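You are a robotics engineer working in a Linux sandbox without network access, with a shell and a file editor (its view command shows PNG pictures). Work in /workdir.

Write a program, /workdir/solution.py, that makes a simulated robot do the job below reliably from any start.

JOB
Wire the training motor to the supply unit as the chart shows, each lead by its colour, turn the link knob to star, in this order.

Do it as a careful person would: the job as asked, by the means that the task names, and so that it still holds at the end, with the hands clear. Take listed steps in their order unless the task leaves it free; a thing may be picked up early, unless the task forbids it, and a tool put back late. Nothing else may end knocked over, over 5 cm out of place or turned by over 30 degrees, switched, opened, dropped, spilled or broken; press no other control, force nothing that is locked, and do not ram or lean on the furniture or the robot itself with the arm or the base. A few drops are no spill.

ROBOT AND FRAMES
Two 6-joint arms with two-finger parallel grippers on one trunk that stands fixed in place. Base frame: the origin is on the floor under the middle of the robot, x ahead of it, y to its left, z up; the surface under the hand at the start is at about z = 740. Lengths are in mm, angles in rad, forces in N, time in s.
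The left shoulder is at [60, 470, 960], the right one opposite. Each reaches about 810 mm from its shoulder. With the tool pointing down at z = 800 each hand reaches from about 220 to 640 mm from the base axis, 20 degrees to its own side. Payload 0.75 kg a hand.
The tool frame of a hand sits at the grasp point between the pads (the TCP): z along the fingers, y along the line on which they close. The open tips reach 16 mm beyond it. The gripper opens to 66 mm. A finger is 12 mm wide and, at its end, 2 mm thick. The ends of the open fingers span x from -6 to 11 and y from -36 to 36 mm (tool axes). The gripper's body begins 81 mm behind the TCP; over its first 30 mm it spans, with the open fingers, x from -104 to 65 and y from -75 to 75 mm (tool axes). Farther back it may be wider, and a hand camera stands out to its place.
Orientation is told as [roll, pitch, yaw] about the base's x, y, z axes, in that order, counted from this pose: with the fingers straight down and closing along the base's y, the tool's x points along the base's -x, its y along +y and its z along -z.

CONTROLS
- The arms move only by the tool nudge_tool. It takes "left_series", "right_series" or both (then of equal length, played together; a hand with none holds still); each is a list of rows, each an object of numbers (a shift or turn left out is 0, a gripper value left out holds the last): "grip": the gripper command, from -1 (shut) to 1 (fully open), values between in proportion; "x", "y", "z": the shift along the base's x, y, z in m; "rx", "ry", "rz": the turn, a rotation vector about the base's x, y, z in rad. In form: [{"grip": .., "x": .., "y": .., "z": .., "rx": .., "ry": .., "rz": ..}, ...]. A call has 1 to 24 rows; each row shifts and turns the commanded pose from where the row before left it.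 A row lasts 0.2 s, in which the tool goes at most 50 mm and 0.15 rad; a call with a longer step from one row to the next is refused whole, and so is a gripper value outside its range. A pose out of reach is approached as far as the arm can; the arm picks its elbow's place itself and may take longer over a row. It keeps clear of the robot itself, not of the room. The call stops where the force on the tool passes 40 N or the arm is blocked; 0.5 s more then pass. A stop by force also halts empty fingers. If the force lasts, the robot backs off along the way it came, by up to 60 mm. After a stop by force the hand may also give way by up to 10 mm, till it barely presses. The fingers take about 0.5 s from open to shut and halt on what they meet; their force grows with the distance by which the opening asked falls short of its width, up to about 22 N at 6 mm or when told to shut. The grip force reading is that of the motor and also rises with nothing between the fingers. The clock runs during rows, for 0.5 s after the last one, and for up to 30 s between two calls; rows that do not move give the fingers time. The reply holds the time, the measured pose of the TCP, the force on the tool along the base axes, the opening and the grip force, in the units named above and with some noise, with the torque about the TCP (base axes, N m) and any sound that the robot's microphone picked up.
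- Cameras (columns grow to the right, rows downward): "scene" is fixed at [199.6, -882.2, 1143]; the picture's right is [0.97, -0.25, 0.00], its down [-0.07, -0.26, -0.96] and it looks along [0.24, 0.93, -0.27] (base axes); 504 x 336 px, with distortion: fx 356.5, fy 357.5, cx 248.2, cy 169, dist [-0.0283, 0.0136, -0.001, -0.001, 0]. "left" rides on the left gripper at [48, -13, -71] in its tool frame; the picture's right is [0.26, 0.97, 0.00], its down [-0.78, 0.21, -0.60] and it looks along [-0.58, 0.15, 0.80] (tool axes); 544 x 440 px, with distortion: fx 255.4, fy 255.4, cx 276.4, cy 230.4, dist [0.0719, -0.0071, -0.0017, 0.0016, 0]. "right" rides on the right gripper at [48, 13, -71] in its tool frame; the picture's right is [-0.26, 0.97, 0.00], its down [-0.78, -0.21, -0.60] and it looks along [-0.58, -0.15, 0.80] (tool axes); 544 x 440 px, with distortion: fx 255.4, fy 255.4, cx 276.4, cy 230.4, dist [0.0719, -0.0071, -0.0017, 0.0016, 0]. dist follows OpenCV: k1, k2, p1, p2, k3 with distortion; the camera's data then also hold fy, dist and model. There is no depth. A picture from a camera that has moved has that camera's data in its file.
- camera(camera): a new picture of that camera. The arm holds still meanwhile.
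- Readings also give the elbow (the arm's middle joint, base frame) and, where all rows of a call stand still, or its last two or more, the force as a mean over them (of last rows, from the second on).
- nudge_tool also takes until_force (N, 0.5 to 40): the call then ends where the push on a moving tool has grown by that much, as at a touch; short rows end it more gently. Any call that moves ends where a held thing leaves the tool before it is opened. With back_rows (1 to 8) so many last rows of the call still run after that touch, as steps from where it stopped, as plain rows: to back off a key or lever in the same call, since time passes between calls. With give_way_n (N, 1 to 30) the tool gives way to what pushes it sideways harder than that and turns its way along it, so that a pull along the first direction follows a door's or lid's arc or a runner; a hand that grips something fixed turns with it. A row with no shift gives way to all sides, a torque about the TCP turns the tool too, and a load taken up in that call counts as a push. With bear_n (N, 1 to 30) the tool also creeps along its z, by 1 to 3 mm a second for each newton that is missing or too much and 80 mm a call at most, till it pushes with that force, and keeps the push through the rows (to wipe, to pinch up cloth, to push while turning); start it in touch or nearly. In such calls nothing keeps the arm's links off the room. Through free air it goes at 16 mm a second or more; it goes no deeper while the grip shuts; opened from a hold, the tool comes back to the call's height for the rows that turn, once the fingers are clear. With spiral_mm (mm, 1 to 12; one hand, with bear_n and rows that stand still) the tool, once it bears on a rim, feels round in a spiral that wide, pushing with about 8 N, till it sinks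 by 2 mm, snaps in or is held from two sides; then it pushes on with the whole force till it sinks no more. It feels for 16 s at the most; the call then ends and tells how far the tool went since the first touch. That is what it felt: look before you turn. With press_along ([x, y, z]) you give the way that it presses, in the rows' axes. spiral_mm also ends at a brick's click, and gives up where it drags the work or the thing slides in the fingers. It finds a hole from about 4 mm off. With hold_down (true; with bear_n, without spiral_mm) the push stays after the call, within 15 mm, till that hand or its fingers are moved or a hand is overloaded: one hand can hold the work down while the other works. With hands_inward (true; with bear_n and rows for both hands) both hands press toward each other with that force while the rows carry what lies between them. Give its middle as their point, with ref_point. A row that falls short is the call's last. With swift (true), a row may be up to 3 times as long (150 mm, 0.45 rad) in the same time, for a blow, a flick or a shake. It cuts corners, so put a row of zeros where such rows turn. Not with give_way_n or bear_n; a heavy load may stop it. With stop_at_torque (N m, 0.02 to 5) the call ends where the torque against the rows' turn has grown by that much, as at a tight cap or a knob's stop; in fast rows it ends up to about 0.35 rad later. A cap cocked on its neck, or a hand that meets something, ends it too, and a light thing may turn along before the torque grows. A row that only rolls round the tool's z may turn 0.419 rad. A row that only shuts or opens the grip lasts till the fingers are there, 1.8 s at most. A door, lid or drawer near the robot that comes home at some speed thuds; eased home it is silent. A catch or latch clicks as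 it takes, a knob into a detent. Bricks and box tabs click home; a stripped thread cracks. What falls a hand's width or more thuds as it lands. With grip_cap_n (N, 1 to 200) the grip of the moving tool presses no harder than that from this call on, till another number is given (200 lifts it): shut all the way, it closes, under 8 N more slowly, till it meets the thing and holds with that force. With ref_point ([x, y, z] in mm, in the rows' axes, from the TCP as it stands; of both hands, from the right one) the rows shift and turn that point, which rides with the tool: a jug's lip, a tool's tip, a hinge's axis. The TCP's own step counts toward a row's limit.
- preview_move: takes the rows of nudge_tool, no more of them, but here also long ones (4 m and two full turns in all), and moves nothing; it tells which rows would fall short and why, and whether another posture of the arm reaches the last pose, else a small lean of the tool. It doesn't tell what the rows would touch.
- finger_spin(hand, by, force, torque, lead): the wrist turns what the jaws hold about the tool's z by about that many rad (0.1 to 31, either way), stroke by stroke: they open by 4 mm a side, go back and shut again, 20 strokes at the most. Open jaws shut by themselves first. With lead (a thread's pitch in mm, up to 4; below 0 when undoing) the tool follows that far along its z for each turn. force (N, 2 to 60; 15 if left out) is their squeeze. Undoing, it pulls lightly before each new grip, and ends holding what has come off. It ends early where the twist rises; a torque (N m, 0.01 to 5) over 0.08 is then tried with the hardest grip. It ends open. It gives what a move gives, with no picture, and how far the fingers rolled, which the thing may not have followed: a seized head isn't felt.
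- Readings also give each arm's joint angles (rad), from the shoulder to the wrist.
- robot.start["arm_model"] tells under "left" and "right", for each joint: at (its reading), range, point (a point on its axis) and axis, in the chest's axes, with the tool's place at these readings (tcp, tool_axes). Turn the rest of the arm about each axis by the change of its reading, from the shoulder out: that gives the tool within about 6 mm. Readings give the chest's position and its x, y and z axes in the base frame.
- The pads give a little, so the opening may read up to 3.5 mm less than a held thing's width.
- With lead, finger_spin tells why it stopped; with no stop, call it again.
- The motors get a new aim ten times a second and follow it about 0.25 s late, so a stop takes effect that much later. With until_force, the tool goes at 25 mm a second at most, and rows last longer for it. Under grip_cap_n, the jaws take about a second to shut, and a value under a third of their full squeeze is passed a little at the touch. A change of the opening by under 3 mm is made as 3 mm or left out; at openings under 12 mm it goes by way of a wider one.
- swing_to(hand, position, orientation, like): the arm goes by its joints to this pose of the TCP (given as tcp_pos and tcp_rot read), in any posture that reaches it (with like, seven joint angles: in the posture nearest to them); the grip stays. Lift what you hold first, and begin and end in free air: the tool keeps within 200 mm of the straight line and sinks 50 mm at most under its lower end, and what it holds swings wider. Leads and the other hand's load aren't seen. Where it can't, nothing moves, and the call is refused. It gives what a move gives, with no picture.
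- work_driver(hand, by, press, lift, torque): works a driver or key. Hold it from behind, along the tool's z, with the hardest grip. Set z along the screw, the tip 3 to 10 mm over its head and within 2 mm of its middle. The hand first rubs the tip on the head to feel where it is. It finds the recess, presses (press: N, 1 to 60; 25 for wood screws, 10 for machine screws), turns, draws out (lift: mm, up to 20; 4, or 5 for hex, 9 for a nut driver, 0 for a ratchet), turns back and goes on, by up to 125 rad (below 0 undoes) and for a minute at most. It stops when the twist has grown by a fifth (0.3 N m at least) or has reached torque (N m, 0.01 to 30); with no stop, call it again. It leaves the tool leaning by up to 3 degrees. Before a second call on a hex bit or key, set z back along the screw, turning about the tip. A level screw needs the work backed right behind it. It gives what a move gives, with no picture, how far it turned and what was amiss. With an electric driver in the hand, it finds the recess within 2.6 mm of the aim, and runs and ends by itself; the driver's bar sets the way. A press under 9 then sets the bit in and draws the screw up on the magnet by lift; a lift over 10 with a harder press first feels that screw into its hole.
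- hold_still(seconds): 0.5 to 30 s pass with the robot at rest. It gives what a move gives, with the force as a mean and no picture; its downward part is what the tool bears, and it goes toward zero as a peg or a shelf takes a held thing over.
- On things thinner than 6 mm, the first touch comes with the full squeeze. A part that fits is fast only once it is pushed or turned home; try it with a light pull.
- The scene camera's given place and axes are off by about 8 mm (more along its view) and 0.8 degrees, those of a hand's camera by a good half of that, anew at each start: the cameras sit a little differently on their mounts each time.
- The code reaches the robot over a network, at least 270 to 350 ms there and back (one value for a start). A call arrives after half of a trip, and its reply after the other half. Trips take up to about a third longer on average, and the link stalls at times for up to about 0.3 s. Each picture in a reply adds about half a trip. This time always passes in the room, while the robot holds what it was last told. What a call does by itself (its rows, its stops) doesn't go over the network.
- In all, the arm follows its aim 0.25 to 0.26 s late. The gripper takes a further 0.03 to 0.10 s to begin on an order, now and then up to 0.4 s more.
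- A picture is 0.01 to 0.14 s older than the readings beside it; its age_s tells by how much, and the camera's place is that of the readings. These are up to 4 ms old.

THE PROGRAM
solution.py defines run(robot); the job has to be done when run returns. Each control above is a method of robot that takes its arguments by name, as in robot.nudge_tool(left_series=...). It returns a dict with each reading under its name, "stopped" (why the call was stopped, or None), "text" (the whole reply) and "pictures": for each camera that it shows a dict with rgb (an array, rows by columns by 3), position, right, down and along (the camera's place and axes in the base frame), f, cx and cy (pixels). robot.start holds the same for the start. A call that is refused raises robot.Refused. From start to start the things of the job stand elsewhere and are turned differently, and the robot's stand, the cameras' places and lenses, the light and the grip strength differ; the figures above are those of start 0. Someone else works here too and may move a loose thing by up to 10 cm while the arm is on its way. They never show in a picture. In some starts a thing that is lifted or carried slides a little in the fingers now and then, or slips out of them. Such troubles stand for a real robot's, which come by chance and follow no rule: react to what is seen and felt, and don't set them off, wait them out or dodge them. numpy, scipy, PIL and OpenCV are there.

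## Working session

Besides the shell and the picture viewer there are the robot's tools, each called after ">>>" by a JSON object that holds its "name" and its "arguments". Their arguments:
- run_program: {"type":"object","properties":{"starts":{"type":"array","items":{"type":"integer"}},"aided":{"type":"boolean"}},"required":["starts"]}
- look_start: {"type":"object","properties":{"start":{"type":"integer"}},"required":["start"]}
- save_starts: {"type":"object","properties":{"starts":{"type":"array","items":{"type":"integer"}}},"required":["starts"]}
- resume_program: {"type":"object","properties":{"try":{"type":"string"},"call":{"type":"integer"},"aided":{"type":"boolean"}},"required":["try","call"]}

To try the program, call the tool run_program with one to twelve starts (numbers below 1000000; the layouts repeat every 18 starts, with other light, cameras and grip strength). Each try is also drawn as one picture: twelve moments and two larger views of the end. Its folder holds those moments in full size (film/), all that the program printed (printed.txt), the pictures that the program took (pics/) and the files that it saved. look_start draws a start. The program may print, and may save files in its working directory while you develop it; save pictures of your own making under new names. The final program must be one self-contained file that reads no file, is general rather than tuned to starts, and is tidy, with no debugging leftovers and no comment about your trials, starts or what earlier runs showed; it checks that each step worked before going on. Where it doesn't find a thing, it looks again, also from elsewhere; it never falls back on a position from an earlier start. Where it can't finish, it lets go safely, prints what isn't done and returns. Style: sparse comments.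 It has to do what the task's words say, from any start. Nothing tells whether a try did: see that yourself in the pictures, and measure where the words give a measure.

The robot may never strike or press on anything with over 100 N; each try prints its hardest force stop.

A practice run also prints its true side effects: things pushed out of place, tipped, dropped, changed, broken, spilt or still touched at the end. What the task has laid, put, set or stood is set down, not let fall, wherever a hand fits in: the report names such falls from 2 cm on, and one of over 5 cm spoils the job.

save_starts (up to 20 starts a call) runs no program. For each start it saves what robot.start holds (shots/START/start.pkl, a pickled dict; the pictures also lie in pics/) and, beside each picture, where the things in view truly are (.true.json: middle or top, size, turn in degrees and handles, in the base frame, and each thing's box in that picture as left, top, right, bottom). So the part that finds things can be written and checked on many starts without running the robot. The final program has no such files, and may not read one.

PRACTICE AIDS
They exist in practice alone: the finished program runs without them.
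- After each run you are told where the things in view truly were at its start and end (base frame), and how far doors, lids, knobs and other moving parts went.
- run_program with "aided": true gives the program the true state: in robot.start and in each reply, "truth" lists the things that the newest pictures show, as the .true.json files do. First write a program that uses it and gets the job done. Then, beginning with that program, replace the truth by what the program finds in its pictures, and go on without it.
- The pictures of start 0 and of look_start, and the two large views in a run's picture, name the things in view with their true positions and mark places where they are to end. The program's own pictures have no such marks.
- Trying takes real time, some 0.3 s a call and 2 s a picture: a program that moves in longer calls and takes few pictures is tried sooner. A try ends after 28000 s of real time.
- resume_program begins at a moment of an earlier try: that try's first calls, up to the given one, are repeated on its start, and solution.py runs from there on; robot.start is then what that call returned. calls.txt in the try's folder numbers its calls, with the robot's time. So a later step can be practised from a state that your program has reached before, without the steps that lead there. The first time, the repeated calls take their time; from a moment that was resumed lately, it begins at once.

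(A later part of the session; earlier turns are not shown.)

```bash
cd /workdir && sed -n 1,330p src/g_job.py
```

```text
# The job: each plug is picked up, carried to its socket and pushed home; then the knob is turned.

PIN_LENGTH, LOOSE_GAP = PIN_TIP - HALF_BODY, 2.0
# Force, and the pitch and yaw in degrees by which a plug that sticks is rocked.
PUSHES = [(5, 0, 0), (9, 0, 0), (12, 0, 0), (15, -0.7, 0), (18, -0.7, 0), (21, -0.7, 0), (22, -2.5, 0), (22, 1.5, 0), (22, -1.5, 0),
          (23, -1, 1.5), (23, -1, -1.5), (23, 3, 0), (24, 0, 0), (25, -3.5, 0), (28, -1, 0)]


def levelled(axes):
    """The plug's axes without their roll."""
    left = unit(np.cross(UP, axes[:, 0]))
    return np.column_stack([axes[:, 0], left, np.cross(axes[:, 0], left)])


def in_hand(plug, p, R):
    """The plug in the tool's axes, as the fingers centre and square it."""
    place, along = R.T @ (plug.place - p) * [1, 0, 1], unit(R.T @ plug.axes[:, 0] * [1, 0, 1])
    left = np.array([0.0, -np.sign(along[0]), 0.0])
    return Plug(plug.colour, place, np.column_stack([along, left, np.cross(along, left)]))


def on_tool(held, p, R):
    return Plug(held.colour, p + R @ held.place, R @ held.axes)


class Grasp:
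    """The fingertips' place on a plug, the hand's pitch and roll about it, and the opening on the way in."""

    def __init__(self, along=-4, aside=0, rise=-2.3, pitch=0.26, roll=0.0, opening=24):
        self.spot, self.pitch, self.roll, self.opening = np.array([along, aside, rise]), pitch, roll, opening

    def pose(self, plug):
        axes = levelled(plug.axes)
        R = axes @ turn([self.roll, 0, 0]) @ attitude(0, -self.pitch, 0)
        return plug.place + axes @ self.spot - R @ FINGERTIP, R

    def hold(self, colour):
        plug = Plug(colour, np.zeros(3), np.eye(3))
        return in_hand(plug, *self.pose(plug))


def body_grasps(plug, pitch=None):
    """Grasps on a plug's body with their costs: ones fit for a socket if its pitch is given, else any that lift it."""
    places = (-4, -8, -1) if pitch else (-4, -11, 4, 11)
    pitches = (pitch,) if pitch else np.radians([15, 0, 30, 45, -20])
    rolls = np.radians([0, 8, -8, 14, -14] if pitch else [0, 12, -12, 22, -22])
    for along, (opening, aside), rise, tilt, roll in itertools.product(
            places, ((26, 0), (22, 0), (22, 2), (22, -2), (18, 0)), (-2.8, -1.2, 0.4), pitches, rolls):
        gap = opening / 2 * np.cos(roll) - abs(aside) - HALF_WIDTH
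        cost = 0.12 * abs(along + 4) + 16 / gap ** 2 + 0.5 * (rise + 2.8) + 6 * abs(roll) + 2 * abs(tilt - pitches[0])
        if rise + HALF_WIDTH * abs(roll) < 1.6:
            yield cost + 2.5 * (pitch is None), plug, Grasp(along, aside, rise, tilt, roll, opening)


def cord_grasps(stretches, bench_map):
    """Grasps on stretches of cord, given as a colour, a place, a heading and a cost; each stands in for a plug."""
    for colour, spot, angle, cost in stretches:
        for way, tilt, roll in itertools.product((np.pi, 0), np.radians([0, 20]), np.radians([0, 10, -10, 20, -20])):
            stretch = Plug(colour, [*spot, bench_map.height - 5], turn((angle + way) * UP))
            yield cost + 6 * abs(roll) + 2 * tilt + 0.2 * (way == 0), stretch, Grasp(0, 0, -3, tilt, roll, 20)


def stretches_behind(plug, bench_map):
    track = bench_map.follow_cord(plug)
    return [(plug.colour, track[k, :2], track[k - 1:k + 2, 2].mean(), 5.5 + 0.06 * k) for k in range(3, len(track) - 1)
            if track[k - 1:k + 2, 3].min() > 0.3 and track[1:k, 3].mean() > 0.2]


class Job(Site):
    def __init__(self, robot):
        super().__init__(robot)
        self.tries, self.failures = collections.Counter(), collections.defaultdict(list)
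        self.standing_out, self.pushed_again, self.moved_aside, self.taken_from = {}, collections.Counter(), set(), None

    def socket(self, name, colour):
        return self.units[name].sockets[self.wiring[colour][name]]

    def socket_pose(self, arm, name, colour, held):
        """A cost and the hand's attitude for this socket, rolled as far as it takes to reach it; None if none does."""
        box, tip, options = self.units[name], held.at([PIN_TIP, 0, 0]), []
        home = self.socket(name, colour) + PIN_LENGTH * box.axes[:, 0]
        others = [plug.solid() for plug in self.seated.values()]
        for roll in np.arange(-12, 42, 3):
            R = box.axes @ turn([-arm.side * np.radians(roll), 0, 0]) @ held.axes.T
            p = home - R @ tip
            if arm.stretch(p, R) <= REACH and self.clearance(p, R, 20, [box.solid()]) > 1:
                room = self.clearance(p, R, 20, others)
                strain = max(0, arm.stretch(p, R) - REACH + 30)
                options.append((abs(roll) + 0.7 * strain + 8 * max(0, 4 - room), R))
        return min(options, key=lambda option: option[0], default=None)

    def hands_for(self, name, colour):
        """The arms that reach this socket, the better first, each with the best pitch of its grasp."""
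        best = []
        for arm in self.arms:
            poses = [(self.socket_pose(arm, name, colour, Grasp(pitch=pitch).hold(colour)), pitch) for pitch in np.radians([15, 21, 27])]
            costs = [(pose[0] + 120 * pitch + 60 * (arm is not self.arms[name == "motor"]), pitch) for pose, pitch in poses if pose]
            if costs:
                best.append((*min(costs), arm))
        return [(arm, pitch) for _, pitch, arm in sorted(best, key=lambda option: option[0])]

    def plan_grasp(self, arm, plug, bench_map, grasps):
        """The least costly of these grasps, given what lies about and what has failed here: cost, target, grasp."""
        solids = self.solids()
        others = [p.solid() for c in COLOURS for p in bench_map.plugs(c) if p.score > 0.8 and np.linalg.norm(p.place - plug.place) > 10]
        clutter = np.max([bench_map.maps[c] for c in COLOURS if c != plug.colour], axis=0)
        # Another cord that lies between the fingers would be caught too.
        foreign = np.max(list(bench_map.foreign(plug.colour).values()), axis=0)
        covered = bench_map.value(foreign, plug.at([[x, y, 0] for x in range(-14, 15, 2) for y in (-3, 0, 3)])).mean()
        between = [[x, y, 0] for x in (-8, -4, 0, 4, 8) for y in range(-11, 12, 2)]
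        failed = [failure for place, *failure in self.failures[plug.colour] if np.linalg.norm(place - plug.place) < 30]
        options, best = [], (np.inf, None, None)
        for cost, target, grasp in grasps:
            along, aside, rise = grasp.spot
            swept = [[x, side * y, 0] for side in (1, -1) for x in along + np.linspace(-6, 6, 5)
                     for y in np.linspace(8.5 if target is plug else 4, grasp.opening / 2 + side * aside + 4, 4)]
            cost += (12 if rise < -2 else 5) * bench_map.value(clutter, target.at(swept)).mean()
            cost += 40 * (max(0, covered - 0.13) if target is plug else bench_map.value(foreign, target.at(between)).mean())
            for on_body, spot, roll in failed:
                alike = np.linalg.norm((target.at(grasp.spot) - spot)[:2]) < (2.5 if on_body else 15) and abs(grasp.roll - roll) < 0.2
                cost += (on_body == (target is plug)) * (2.5 + 2 * alike)
            options.append((cost, target, grasp))
        for cost, target, grasp in sorted(options, key=lambda option: option[0]):
            if cost >= best[0]:
                break
            p, R = grasp.pose(target)
            low = min(c[2] for side in (1, -1) for c in p + finger_corners(grasp.opening, side)[:4] @ R.T)
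            if target is plug and low < min(self.bench(p), plug.place[2] - HALF_WIDTH) or arm.stretch(p, R) > REACH:
                continue
            room = self.clearance(p, R, grasp.opening, solids)
            way_in = [p - 19 * R[:, 2] + rise * UP for rise in (0, 15, 30, 50)]
            if room > 1.5 and all(self.clearance(at, R, grasp.opening, solids) > 3 for at in way_in) and arm.reaches(p, R):
                cost += 0.6 * max(0, 5 - room) + 1.5 * max(0, 1.5 - self.clearance(p, R, grasp.opening, others))
                best = min(best, (cost, target, grasp), key=lambda option: option[0])
        note("grasp", arm.hand, covered, best[0], best[1] and (best[1] is plug or best[1].place, best[2].spot, np.degrees([best[2].pitch, best[2].roll]), best[2].opening))  #D
        return best

    def find_again(self, arm, plug):
        """Looks at a loose plug from above and sets it where it lies now; returns the picture and its map."""
        lost = False
        for _ in range(4):
            aim = (plug.at([-45, 0, 0]), 0.0, 290.0, -0.15) if lost else (plug.at([-16, 0, 0]), heading(plug.axes))
            try:
                view = self.look_down(arm, *aim)
            except Trouble:
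                break
            keep("above " + plug.colour, view)  #D
            middle = plug.at([-40, 0, 0])[:2]
            bench_map = BenchMap([view], self.solids(3), middle - 160, middle + 160, self.bench(plug.place) + 7.5)
            found = [p for p in self.plugs_in([view], bench_map, plug.colour, plug)
                     if lost or p.score > 1 or np.linalg.norm(p.place - plug.place) < 20]
            if found:
                now = min(found, key=lambda p: np.linalg.norm(p.place - plug.place) - 250 * p.score)
                settled = np.linalg.norm(now.place - plug.place) < 35
                plug.place, plug.axes = now.place, now.axes
                if settled:
                    return view, bench_map
            elif lost:
                break
            lost = not found
        self.loose.remove(plug)
        self.not_there.append(plug)
        raise Trouble(f"the {plug.colour} plug is not seen where it was")

    def hover(self, arm, target, grasp):
        p, R = grasp.pose(target)
        arm.grip(grasp.opening)
        self.travel(arm, arm.pulled_in(p - 19 * R[:, 2], R), R)
        return p, R

    def pinch_cord(self, arm, stretch, grasp):
        p, R = self.hover(arm, stretch, grasp)
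        keep("cord " + stretch.colour, arm.look())  #D
        for back in (7, 0):
            arm.move(p - back * R[:, 2], R)
        arm.grip(0)
        note("pinched", arm.pose[0] - p, arm.opening, arm.force)  #D
        if not 1 < arm.opening < 8:
            self.let_go(arm)
            raise Trouble(f"the fingers did not close on the {stretch.colour} cord")
        arm.held = in_hand(stretch, *arm.pose)

    def take_up(self, plug):
        self.loose.remove(plug)
        for other in self.loose:
            other.under.discard(plug.colour)

    def pick_up(self, arm, plug, grasp, above, squarely):
        self.hover(arm, plug, grasp)
        near = arm.look()
        keep("near " + plug.colour, near)  #D
        seen = self.fit_lying(plug, [above, near])
        check = self.fit_lying(seen, [near], (0.5, 0.5, 0.5, 0.02, 0.02, 0.02), None)
        note("near", seen.place, seen.place[2] - self.bench(seen.place), np.degrees(seen.axes[2, :2]), seen.score, check.score, truth(arm, seen))  #D
        if check.score < 0.5:
            raise Trouble(f"the {plug.colour} plug has moved")
        p, R = grasp.pose(seen)
        down = levelled(seen.axes) @ attitude(0, -grasp.pitch, 0)[:, 2]
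        for back in (14, 10, 5, 0, 0):
            stopped = arm.move(p - back * down, R)
            short = (p - arm.pose[0]) @ down
            if stopped or short < 1 or back < 10 and short > back + 4:
                break
        note("  down", (arm.pose[0] - p) @ seen.axes, arm.force)  #D
        if stopped or short > 2.5:
            self.let_go(arm)
            raise Trouble(f"the fingers do not get down beside the {plug.colour} plug")
        arm.grip(0)
        held = in_hand(seen, *arm.pose)
        note("shut", arm.opening, held.place, np.degrees(np.arcsin(held.axes[2, 0])), truth(arm, on_tool(held, *arm.pose)))  #D
        if not (10.5 < arm.opening < 13.5 if squarely else 3 < arm.opening < 18):
            arm.grip(grasp.opening)
            raise Trouble(f"the fingers did not close on the {plug.colour} plug")
        arm.held = held
        self.take_up(plug)
        up, back = (arm.pulled_in(p - 25 * R[:, 2] - shift * seen.axes[:, 0], R) for shift in (0, 15))
        arm.move(back if self.clearance(back, R, arm.opening, self.solids(), held) > 4 else up, R, via=[(p - 10 * R[:, 2], R)])

    def rake(self, plug):
        """Draws a plug away from a unit that it lies against, with shut fingers set down behind it; returns whether it could."""
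        wall, solids = min((box.solid() for box in self.units.values()), key=lambda s: s.distance(plug.place)), self.solids(-3)
        arms = sorted(self.arms, key=lambda arm: abs(arm.chain.points[1, 1] - plug.place[1]))
        for along, tilt, arm, yaw in itertools.product((-27, -40, 26), (0, 0.3, -0.3, 0.55, -0.55), arms, (0, np.pi)):
            spot = plug.at([along, 0, 0])
            gap = wall.distance(spot)
            out = unit([*(wall.distance(spot + np.eye(3)[:2]) - gap), 0])
            R = np.column_stack([np.cross(out, UP), out, UP]) @ turn([-0.47, 0, 0]) @ attitude(0, tilt, yaw)
            p = np.r_[(spot - min(gap, 10) * out)[:2], self.bench(spot) + 2] - R @ FINGERTIP
            stroke = [p + ahead * out + rise * UP for ahead, rise in ((8, 60), (8, 30), (0, 20), (0, 9), (0, 0), (30, 0), (60, 0), (60, 40))]
            if gap < 25 and all(self.clearance(at, R, 0, solids) > 0.5 and arm.reaches(at, R) for at in stroke):
                note("RAKE", arm.hand, along, tilt, yaw, gap, out)  #D
                arm.grip(0)
                self.travel(arm, stroke[1], R)
                for at in stroke[2:]:
                    arm.move(at, R, step=10)
                    note("  rake", arm.pose[0] - at, arm.force, truth(arm, plug))  #D
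                plug.place = plug.place + 35 * out
                return True
        return False

    def draw_out(self, colour, bench_map):
        """Drags a lead whose end is nowhere to be seen toward its other end, so that it comes to lie elsewhere."""
        anchor = ([p for p in self.seated.values() if p.colour == colour] or [Plug(colour, self.socket("supply", colour), np.eye(3))])[0]
        runs = [(spot, angle, np.linalg.norm(spot - anchor.place[:2])) for spot, angle in bench_map.clear_cord(colour)]
        stretches = [(colour, spot, angle, 0.02 * abs(run - 320)) for spot, angle, run in runs if 120 < run < LEAD_LENGTH]
        options = [(*self.plan_grasp(arm, anchor, bench_map, cord_grasps(stretches, bench_map)), arm) for arm in self.arms]
        _, stretch, grasp, arm = min(options, key=lambda option: option[0])
        note("DRAW OUT", colour, len(stretches), stretch and stretch.place)  #D
        if grasp is None:
            raise Trouble(f"the {colour} lead cannot be grasped")
        self.failures[colour].append((anchor.place, False, stretch.place, grasp.roll))
        self.taken_from, way = stretch.place, anchor.at([-140, 0, 0]) - stretch.place
        self.pinch_cord(arm, stretch, grasp)
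        self.put_down(arm, stretch.place + way * min(1, 170 / np.linalg.norm(way)))
        self.loose = []

    def open_place(self, name):
        """Before a unit's outer end, where no wired lead comes to lie."""
        box = self.units[name]
        return box.middle + box.axes @ [-150, -130 * self.inward(name), 0]

    def put_down(self, arm, goal):
        """Lays what is held on an open part of the bench, as near the goal as its lead and the arm allow."""
        held, yaw = arm.held, heading(arm.pose[1] @ arm.held.axes)
        front = min(box.middle[0] for box in self.units.values())
        ends = [(p.place, 0.7 if p in self.loose else 3) for p in (*self.loose, *self.seated.values()) if p.colour == held.colour]

        def cost(spot):
            crowd = sum(max(0, 75 - np.linalg.norm(spot - p.place)) for p in self.loose)
            pull = sum(weight * max(0, np.linalg.norm(spot - end) - 390) for end, weight in ends)
            return np.linalg.norm((spot - goal)[:2]) + 5 * crowd + pull

        spots = [np.array([x, y, self.bench([x, y])]) for x in np.arange(front - 120, front - 215, -22) for y in np.arange(-350, 351, 25)]
        for spot in sorted(spots, key=cost):
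            R = turn(yaw * UP) @ held.axes.T
            p = spot + HALF_WIDTH * UP - R @ held.place
            p[2] += 1.5 + max(0, spot[2] - (p + hand_shape(13) @ R.T)[:, 2].min())
            if self.clearance(p, R, 26, self.solids(), held) > 8 and arm.reaches(p, R):
                self.travel(arm, p + 12 * UP, R)
                arm.move(p, R, step=6)
                break
        note("put down", on_tool(held, *arm.pose).place, arm.opening)  #D
        if arm.opening > 1:
            self.loose.append(on_tool(held, *arm.pose))
        self.let_go(arm)

    def let_go(self, arm):
        arm.ease()
        arm.grip(max(20, arm.asked or 0))
        arm.held, (p, R) = None, arm.pose
        arm.move(arm.pulled_in(p - 30 * R[:, 2], R), R, via=[(p - 12 * R[:, 2], R)])

    def check_hold(self, arm):
        """Sees how the plug sits in the fingers now; returns the picture."""
        held = arm.held
        if arm.opening < 2:
            arm.held = None
            raise Trouble(f"the {held.colour} plug has slipped out")
        view = arm.look()
        keep("held " + held.colour, view, held=(held.place, held.axes))  #D
        seen = fit_plug(on_tool(held, view.tcp, view.tool), [view], (3, 0.4, 2, 0.02, 0.08, 0.02), search=SLIPPED)
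        now = Plug(held.colour, view.tool.T @ (seen.place - view.tcp), view.tool.T @ seen.axes)
        # One picture tells the pitch poorly: a small change counts by half.
        change = np.clip(np.arcsin(held.axes[:, 2] @ now.axes[:, 0]) / 2, -0.04, 0.04)
        now = now.moved([0, 0, PIN_TIP * change, 0, change, 0])
        change = (now.at([PIN_TIP, 0, 0]) - held.at([PIN_TIP, 0, 0])) @ held.axes
        note("hold", arm.opening, seen.score, change, np.degrees(held.axes[:, 2] @ now.axes[:, 0]), truth(arm, on_tool(now, *arm.pose)))  #D
        if seen.score < 0.5 or not 10.5 < arm.opening < 13.5:
            raise Trouble(f"the {held.colour} plug sits badly in the fingers")
        arm.held = now
        return view

    def aim_pin(self, arm, name, anew):
        """Brings the pin to the mouth of its hole; returns the hand's attitude."""
        colour, box = arm.held.colour, self.units[name]
        socket, way = self.socket(name, colour), box.axes[:, 0]
        for _ in range(3):
            pose, tip = self.socket_pose(arm, name, colour, arm.held), arm.held.at([PIN_TIP, 0, 0])
            if pose is None:
                raise Trouble(f"the {colour} plug cannot go in as it is held")
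            R = pose[1]
            self.travel(arm, socket - 18 * way + R @ ([0, -7 * arm.side, 0] - tip), R)
            view = self.check_hold(arm)
            if np.linalg.norm(arm.held.at([PIN_TIP, 0, 0]) - tip) < 6:
                break
        else:
            raise Trouble(f"the {colour} plug keeps sliding in the fingers")
        R, tip = (self.socket_pose(arm, name, colour, arm.held) or pose)[1], arm.held.at([PIN_TIP, 0, 0])
```

```bash
cd /workdir && sed -n 331,600p src/g_job.py; cat src/h_knob.py
```

```text
        body = on_tool(arm.held, view.tcp, view.tool).solid()
        ring = sight_ring(view, socket, box.axes, hidden=lambda points: body.hides(view, points))
        note("ring", None if ring is None else ring - socket, "roll", np.degrees(np.arcsin((R @ arm.held.axes)[2, 1])), arm.stretch(*arm.pose))  #D
        hole = ring if anew and ring is not None else socket
        # Along the camera's line of sight to the tip, so that an error in its distance does no harm.
        sight = R @ unit(tip - arm.chain.mount[0])
        for _ in range(3):
            for gap in (12, 6, 2, -1.5):
                arm.move(hole - gap * sight - R @ tip, R)
                note("  in", gap, arm.pose[0] + arm.pose[1] @ tip - (hole - gap * sight), pose_truth(arm, colour, socket))  #D
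                miss = arm.pose[0] + arm.pose[1] @ tip - hole
                miss = np.linalg.norm(miss - sight * (miss @ way) / (sight @ way))
                if miss > 14:
                    arm.tugged = True
                    raise Trouble(f"something holds the {colour} plug back")
            if miss < 2:
                break
        return R

    def pin_place(self, arm, name):
        """How deep the pin's tip is in its socket, and how far off the hole's line."""
        plug = on_tool(arm.held, *arm.pose)
        depth, *across = (plug.at([PIN_TIP, 0, 0]) - self.socket(name, plug.colour)) @ self.units[name].axes
        return depth, np.linalg.norm(across)

    def pin_is_in(self, arm, name, least):
        depth, off = self.pin_place(arm, name)
        return depth > least and off < 5

    def push_home(self, arm, name, R, hardest=30):
        """Pushes harder and harder till the plug snaps in, unless its pin is not in the hole."""
        tip, axes = arm.held.at([PIN_TIP, 0, 0]), self.units[name].axes
        line, aside = None, np.zeros(2)
        for force, pitch, yaw in PUSHES:
            if "snap" in arm.heard or force > hardest:
                break
            stopped = arm.push(tip, axes[:, 0], axes @ [force, *aside], turn(axes @ np.radians([0, pitch, yaw])) @ R)
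            note("  push", force, pitch, yaw, aside, arm.pose[0] + arm.pose[1] @ tip - self.socket(name, arm.held.colour), arm.force, arm.heard, pose_truth(arm, arm.held.colour, self.socket(name, arm.held.colour)))  #D
            # After a stop by force the arm backs off, and may draw the plug out again.
            if "force" in (stopped or ""):
                arm.heard = ""
            depth, off = self.pin_place(arm, name)
            if stopped or arm.opening < 2 or depth > PIN_LENGTH + 3.5 or off > 6 or force >= 12 and depth < 4.5:
                break
            # A hand that drifts off the hole's line loads the pin from the side, and jams it.
            across = (arm.pose[0] + arm.pose[1] @ tip) @ axes[:, 1:]
            line = across if line is None or depth < 5 else line
            aside = np.clip(0.5 * aside + 2.5 * (line - across), -5, 5)
        arm.ease()

    def insert(self, arm, name):
        colour, way = arm.held.colour, self.units[name].axes[:, 0]
        for attempt in range(4):
            R = self.aim_pin(arm, name, attempt > 0)
            arm.heard = ""
            self.push_home(arm, name, R)
            depth, off = self.pin_place(arm, name)
            if "snap" not in arm.heard and depth < 7 and off < 3.5 and attempt % 2 == 0:
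                note("MISSED")  #D
                arm.feel_round(way)
                note("felt", *self.pin_place(arm, name), pose_truth(arm, colour, self.socket(name, colour)), arm.reply["stopped"])  #D
                if self.pin_is_in(arm, name, 4.5):
                    self.push_home(arm, name, R)
            if "snap" not in arm.heard and self.pin_is_in(arm, name, 7):
                with contextlib.suppress(Trouble):
                    self.check_hold(arm)
            if arm.held is None:
                raise Trouble(f"the {colour} plug has slipped out")
            if "snap" in arm.heard or self.pin_is_in(arm, name, 7):
                return self.leave_plug(arm, name)
            note("MISSED again", *self.pin_place(arm, name))  #D
            for _ in range(2):
                arm.move(arm.pose[0] - (self.pin_place(arm, name)[0] + 12) * way, R, step=8)
        raise Trouble(f"the {colour} plug does not go into the {name}'s socket")

    def leave_plug(self, arm, name):
        """Lets go of a plug in its socket and sees how it sits there."""
        colour, way = arm.held.colour, self.units[name].axes[:, 0]
        left = unit(np.cross(np.cross(way, arm.pose[1] @ arm.held.axes[:, 1]), way))
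        self.seated[name, colour] = Plug(colour, self.socket(name, colour) - HALF_BODY * way, np.column_stack([way, left, np.cross(way, left)]))
        snapped = "snap" in arm.heard
        self.let_go(arm)
        self.standing_out.pop((name, colour), None)
        note("SEATED" if snapped else "NOSNAP", name, colour, pose_truth(arm, colour, self.socket(name, colour)))  #D
        if snapped:
            self.tries[colour], self.failures[colour] = 0, []
        else:
            self.inspect(arm, name, [colour])
            if (name, colour) in self.seated:
                self.standing_out.setdefault((name, colour), 0.0)

    def inspect(self, arm, name, colours):
        """Looks down on plugs in their sockets, and notes those that stand out of them or are gone."""
        box, views = self.units[name], []
        for colour in colours:
            home, seen = self.seated[name, colour], None
            for twist in (None, 0, 0.5 * arm.side, -0.5 * arm.side):
                if twist is not None:
                    views.append(self.look_down(arm, home.place, box.yaw + twist, 165))
                    keep("seat " + colour, views[-1], seated={k: (p.place, p.axes) for k, p in self.seated.items()})  #D
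                near = [v for v in views if v.shows(home.at(BODY)).all() and abs((v.place - home.place) @ box.axes[:, 1]) < 110]
                if near:
                    seen = fit_plug(home, near[-2:], (8, 1, 1, 0.1, 0.03, 0.03), self.solids(but=home), STANDING_OUT)
                    gap = (home.place - seen.place) @ box.axes[:, 0]
                    note("inspect", name, colour, twist, seen.score, (seen.place - home.place) @ box.axes, pose_truth(arm, colour, home.place))  #D
                    if seen.score > 0.55 and (gap < LOOSE_GAP or twist is not None):
                        break
            if seen is None or seen.score <= 0.55:
                del self.seated[name, colour]
                self.standing_out.pop((name, colour), None)
            elif gap >= (0.4 if any(hand.tugged for hand in self.arms) else LOOSE_GAP):
                self.standing_out[name, colour] = gap

    def reseat(self, name, colour):
        """Grips a plug that stands out of its socket and pushes it in."""
        home, gap = self.seated.pop((name, colour)), self.standing_out[name, colour]
        hands = sorted(self.hands_for(name, colour), key=lambda hand: abs(hand[0].chain.points[1, 1] - home.place[1]))
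        arm, pitch = hands[self.pushed_again[name, colour] // 2 % len(hands)]
        self.pushed_again[name, colour] += 1
        held = Grasp(pitch=pitch).hold(colour)
        pose = self.socket_pose(arm, name, colour, held)
        self.seated[name, colour] = home
        note("RESEAT", name, colour, gap, arm.hand)  #D
        R = pose[1]
        p = home.at([-gap, 0, 0]) - R @ held.place
        arm.grip(22)
        self.travel(arm, p - 24 * R[:, 2], R)
        for back in (12, 5, 0):
            arm.move(p - back * R[:, 2], R)
        arm.grip(0)
        arm.held, arm.heard = held, ""
        if 10.5 < arm.opening < 18:
            self.push_home(arm, name, R, 18 if 0 < gap < LOOSE_GAP else 30)
        self.leave_plug(arm, name)

    def inward(self, name):
        """On which side of a unit the other one stands: 1 for its left."""
        return np.sign(np.mean([box.middle[1] for box in self.units.values()]) - self.units[name].middle[1])

    def unit_for(self, plug):
        twins = [p.place[1] for p in self.loose if p.colour == plug.colour and p is not plug]
        between = np.mean([box.middle[1] for box in self.units.values()])
        names = sorted(self.open_sockets(plug.colour), key=self.inward)
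        return names[0] if plug.place[1] > (twins + [between])[0] else names[-1]

    def covers(self, plug, other):
        """Whether the other plug comes to lie under this one or its cord once it is in its socket."""
        name = self.unit_for(plug)
        ahead, aside, _ = (other.place - self.socket(name, plug.colour)) @ self.units[name].axes
        span = 120 if len(self.open_sockets(plug.colour)) == 2 else 330
        return other is not plug and (-105 < ahead < 10 and abs(aside) < 65 or -180 < ahead < 10 and -25 < aside * self.inward(name) < span)

    def next_task(self):
        """The plug to take next, and whether it is only to be moved out of another's way."""
        def burden(plug):
            return len(plug.under & {p.colour for p in self.loose})

        def cost(plug):
            name = self.unit_for(plug)
            outward = -self.inward(name) * self.socket(name, plug.colour)[1]
            covered = sum(1 + burden(other) for other in self.loose if self.covers(plug, other))
            # A plug that has just been handled for the first time lies on top.
            tried = abs(self.tries[plug.colour] - 1)
            return 0.01 * outward + 25 * (not self.arms[name == "motor"].busy) + 7 * tried + 20 * covered + 22 * burden(plug)

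        plug = min(self.loose, key=cost)
        in_the_way = [p for p in self.loose if self.covers(plug, p) and (self.unit_for(p), p.colour) not in self.moved_aside]
        return (sorted(in_the_way, key=burden) + [plug])[0], bool(in_the_way)

    def choose_grasp(self, arm, plug, pitch, bench_map):
        """A grasp fit for the socket unless one that only shifts the plug is surer: cost, target, grasp, arm, whether it is fit."""
        options = [(*self.plan_grasp(arm, plug, bench_map, body_grasps(plug, pitch) if pitch else []), arm, True)]
        if options[0][0] > 5.5:
            grasps = [*body_grasps(plug), *cord_grasps(stretches_behind(plug, bench_map), bench_map)]
            options += [(*self.plan_grasp(other, plug, bench_map, grasps), other, False) for other in self.arms]
        return min(options, key=lambda option: option[0] + 2 * (option[3] is not arm))

    def connect(self, plug, aside):
        """Puts the plug into its socket, or else moves it to where it can be taken better."""
        name = self.unit_for(plug)
        state(self)  #D
        hands = self.hands_for(name, plug.colour)
        if not hands:
            raise Trouble(f"the {name}'s socket for the {plug.colour} lead is out of reach")
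        within = [arm for arm in self.arms if np.linalg.norm((plug.place - arm.chain.points[1])[:2]) < 700]
        arm, pitch = ([hand for hand in hands if hand[0] in within] or hands)[0]
        if arm not in within:
            arm, pitch = self.arms[int(plug.place[1] < 0)], None
        note("TASK", plug.colour, name, arm.hand, pitch and np.degrees(pitch), plug.place, "ASIDE" * aside)  #D
        above, bench_map = self.find_again(arm, plug)
        newly = bench_map.lying_over(plug) - plug.under
        plug.under |= newly
        if newly and self.next_task()[0] is not plug:
            note("DEFER", plug.under)  #D
            return
        if aside:
            self.moved_aside.add((name, plug.colour))
        else:
            self.tries[plug.colour] += 1
        cost, target, grasp, arm, fit = self.choose_grasp(arm, plug, None if aside else pitch, bench_map)
        if cost > 11 and self.rake(plug):
            return
        if grasp is None:
            raise Trouble(f"the {plug.colour} plug cannot be grasped where it lies")
        self.failures[plug.colour].append((plug.place, target is plug, target.at(grasp.spot), grasp.roll))
        goal, self.taken_from = self.open_place(name), target.place
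        if target is plug:
            self.pick_up(arm, plug, grasp, above, fit)
        else:
            self.pinch_cord(arm, target, grasp)
            self.take_up(plug)
            goal = goal + np.linalg.norm(target.place - plug.place) * unit(goal - plug.place)
        if fit:
            self.insert(arm, name)
        else:
            self.put_down(arm, goal)

    def recover(self):
        """Leaves the hands empty and free."""
        for arm in self.arms:
            arm.ease()
            if arm.opening < 2:
                arm.held = None
            for goal in (self.taken_from, arm.pose[0]):
                if arm.held:
                    with contextlib.suppress(Trouble):
                        self.put_down(arm, goal)
            if arm.held:
                with contextlib.suppress(Trouble):
                    self.let_go(arm)

    def to_push_again(self):
        return [key for key, gap in self.standing_out.items() if self.pushed_again[key] < (4 if gap >= LOOSE_GAP else 1)]

    def unfinished(self):
        """The sockets whose plugs are not home."""
        return [key for key in itertools.product(RINGS, COLOURS) if key not in self.seated or self.standing_out.get(key, 0) >= LOOSE_GAP]

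    def wire(self):
        """Goes on till all ten plugs are seen to be home; returns whether they are."""
        scans, counted, stale = collections.Counter(), 10, False
        for _ in range(70):
            try:
                if self.to_push_again():
                    self.reseat(*self.to_push_again()[0])
                elif len(self.seated) == 10:
                    self.standing_out = {}
                    for name in sorted(RINGS, key=lambda name: not self.arms[name == "motor"].busy):
                        self.inspect(self.arms[name == "motor"], name, sorted(COLOURS, key=lambda c: abs(self.wiring[c][name] - 2.1)))
                    if len(self.seated) == 10 and not self.to_push_again():
                        return not self.unfinished()
                elif not self.loose and scans[len(self.seated)] >= 7:
                    break
                elif (not self.loose or self.count() < counted
                      or stale and not self.arms[self.unit_for(self.next_task()[0]) == "motor"].busy):
                    scans[len(self.seated)] += 1
                    bench_map = self.scan()
                    counted, stale, missing = self.count(), False, list(filter(self.open_sockets, COLOURS))
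                    if not self.loose:
                        self.draw_out(missing[scans[len(self.seated)] % len(missing)], bench_map)
                else:
                    stale = True
                    self.connect(*self.next_task())
            except Trouble as trouble:
                print(f"Trying anew: {trouble}.")
                note("TROUBLE", trouble)  #D
                self.recover()
        return False


# The link knob on top of the motor's unit: a bar on a dome, with a white stripe toward its tip.

KNOB, STAR = np.array([51.5, 0.0, 32.0]), -np.pi / 4
KNOB_PARTS = [(round_part((0, 14.5), (6, 13.5), (11, 7))[:, ::-1], 1),
              (np.array(list(itertools.product((-16, 16.5), (-4.6, 4.6), (3, 22)))), 1),
              (np.array(list(itertools.product((6.5, 16), (-1.2, 1.2), (22,)))), -3)]


def find_knob(view, box):
    """The knob's pivot and the heading of its stripe; None where it is not plain to see."""
    pivot, grey = box.middle + box.axes @ KNOB, view.rgb.astype(np.float32).mean(2)
    panel = np.median(view.sample(grey, pivot + np.array(list(itertools.product((-25, -20, 0), (-30, 30), (0,)))) @ box.axes.T))
    corner = np.clip(np.round(view.project(pivot + 11 * UP)).astype(int) - 75, 0, None)
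    dark = ((ramp(grey / panel, 0.8, 0.45) - 0.5) * ~view.fingers(2))[corner[1]:corner[1] + 150, corner[0]:corner[0] + 150]
    if min(dark.shape) < 100:
        return None
    dark = cv2.resize(dark.astype(np.float32), None, fx=2, fy=2)

    def painted(x):
        mask = np.zeros(dark.shape, np.float32)
        for part, value in KNOB_PARTS:
            pixels = 2 * (view.project(pivot + [x[0], x[1], 0] + part @ turn(x[2] / 12 * UP).T) - corner) + 0.5
            cv2.fillConvexPoly(mask, cv2.convexHull(np.round(8 * pixels).astype(np.int32)), value, shift=3)
        return mask

    def best(options):
        return max(options, key=lambda x: np.sum(painted(x) * dark))

    x = best(np.array(list(itertools.product((-2, 0, 2), (-2, 0, 2), 12 * (box.yaw + np.radians(np.arange(-180, 180, 9)))))))
    for step in (1, 1, 1, 0.5, 0.5, 0.25, 0.25):
        x = best(x + step * np.array(list(itertools.product((0, -1, 1), repeat=3))))
    mask = painted(x)
    note("knob", x[:2], np.degrees(x[2] / 12), dark[mask > 0].mean(), dark[mask < 0].mean())  #D
    if dark[mask > 0].mean() < 0.2 or dark[mask < 0].mean() > 0.1:
        return None
    return pivot + [x[0], x[1], 0], x[2] / 12


def turn_knob(site):
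    """Pinches the bar and turns it till its stripe is seen to point at star; returns whether it does."""
    box = site.units["motor"]
    top = box.middle + box.axes @ KNOB + 22 * UP
    arm, goal = min(site.arms, key=lambda arm: np.linalg.norm(arm.chain.points[1] - top)), box.yaw + STAR
    for attempt in range(7):
        view = site.look_down(arm, top, box.yaw + (0, 0.3, -0.3)[attempt % 3], 150)
        keep("knob", view)  #D
        found = find_knob(view, box)
        if found is None:
            continue
        pivot, pointing = found
        note("  truth", [t["now"] for t in arm.reply.get("truth", []) if "now" in t])  #D
        if abs(pointing - goal) < np.radians(7):
            return True
        if attempt == 6:
            break
        for lean in np.radians(np.arange(0, 46, 2)):
            down, poses = leaning(arm, pivot, lean) @ -UP, []
            for angle in np.linspace(pointing, goal + np.sign(goal - pointing) * np.radians(3 + 2 * attempt), 7):
                across = unit(np.cross([np.cos(angle), np.sin(angle), 0], down))
                R = np.column_stack([np.cross(across, down), across, down])
                poses.append((pivot + 14.5 * UP - R @ FINGERTIP, R))
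            if all(arm.reaches(p, R) for p, R in poses):
                break
        p, R = poses[0]
        arm.grip(22)
        site.travel(arm, p - 26 * down, R)
        for back in (12, 5, 0):
            arm.move(p - back * down, R)
        arm.grip(0)
        note("  pinch", np.degrees(lean), arm.pose[0] - p, arm.opening, arm.force)  #D
        if 6 < arm.opening < 14:
            arm.move(*poses[-1], via=poses[1:-1])
        note("  turned", arm.pose[0] - poses[-1][0], arm.opening, arm.force, arm.reply[arm.hand + "_moment"], arm.heard, [t["now"] for t in arm.reply.get("truth", []) if "now" in t])  #D
        site.let_go(arm)
    return False


def run(robot):
    job, wired, starred = Job(robot), False, False
    try:
        job.survey()
        wired = job.wire()
        starred = wired and turn_knob(job)
    except (Trouble, robot.Refused) as trouble:
        print(f"Stopped: {trouble}")
    job.recover()
    for arm in job.arms:
        try:
            if arm.busy:
                job.rest(arm)
        except (Trouble, robot.Refused) as trouble:
            print(f"The {arm.hand} hand is not back at rest: {trouble}")
    for name, colour in job.unfinished():
        print(f"Not done: the {colour} lead is not home in the {name}'s socket.")
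    print("Done: the motor is wired and the knob is at star." if starred else "Not done: the knob is not at star.")
```

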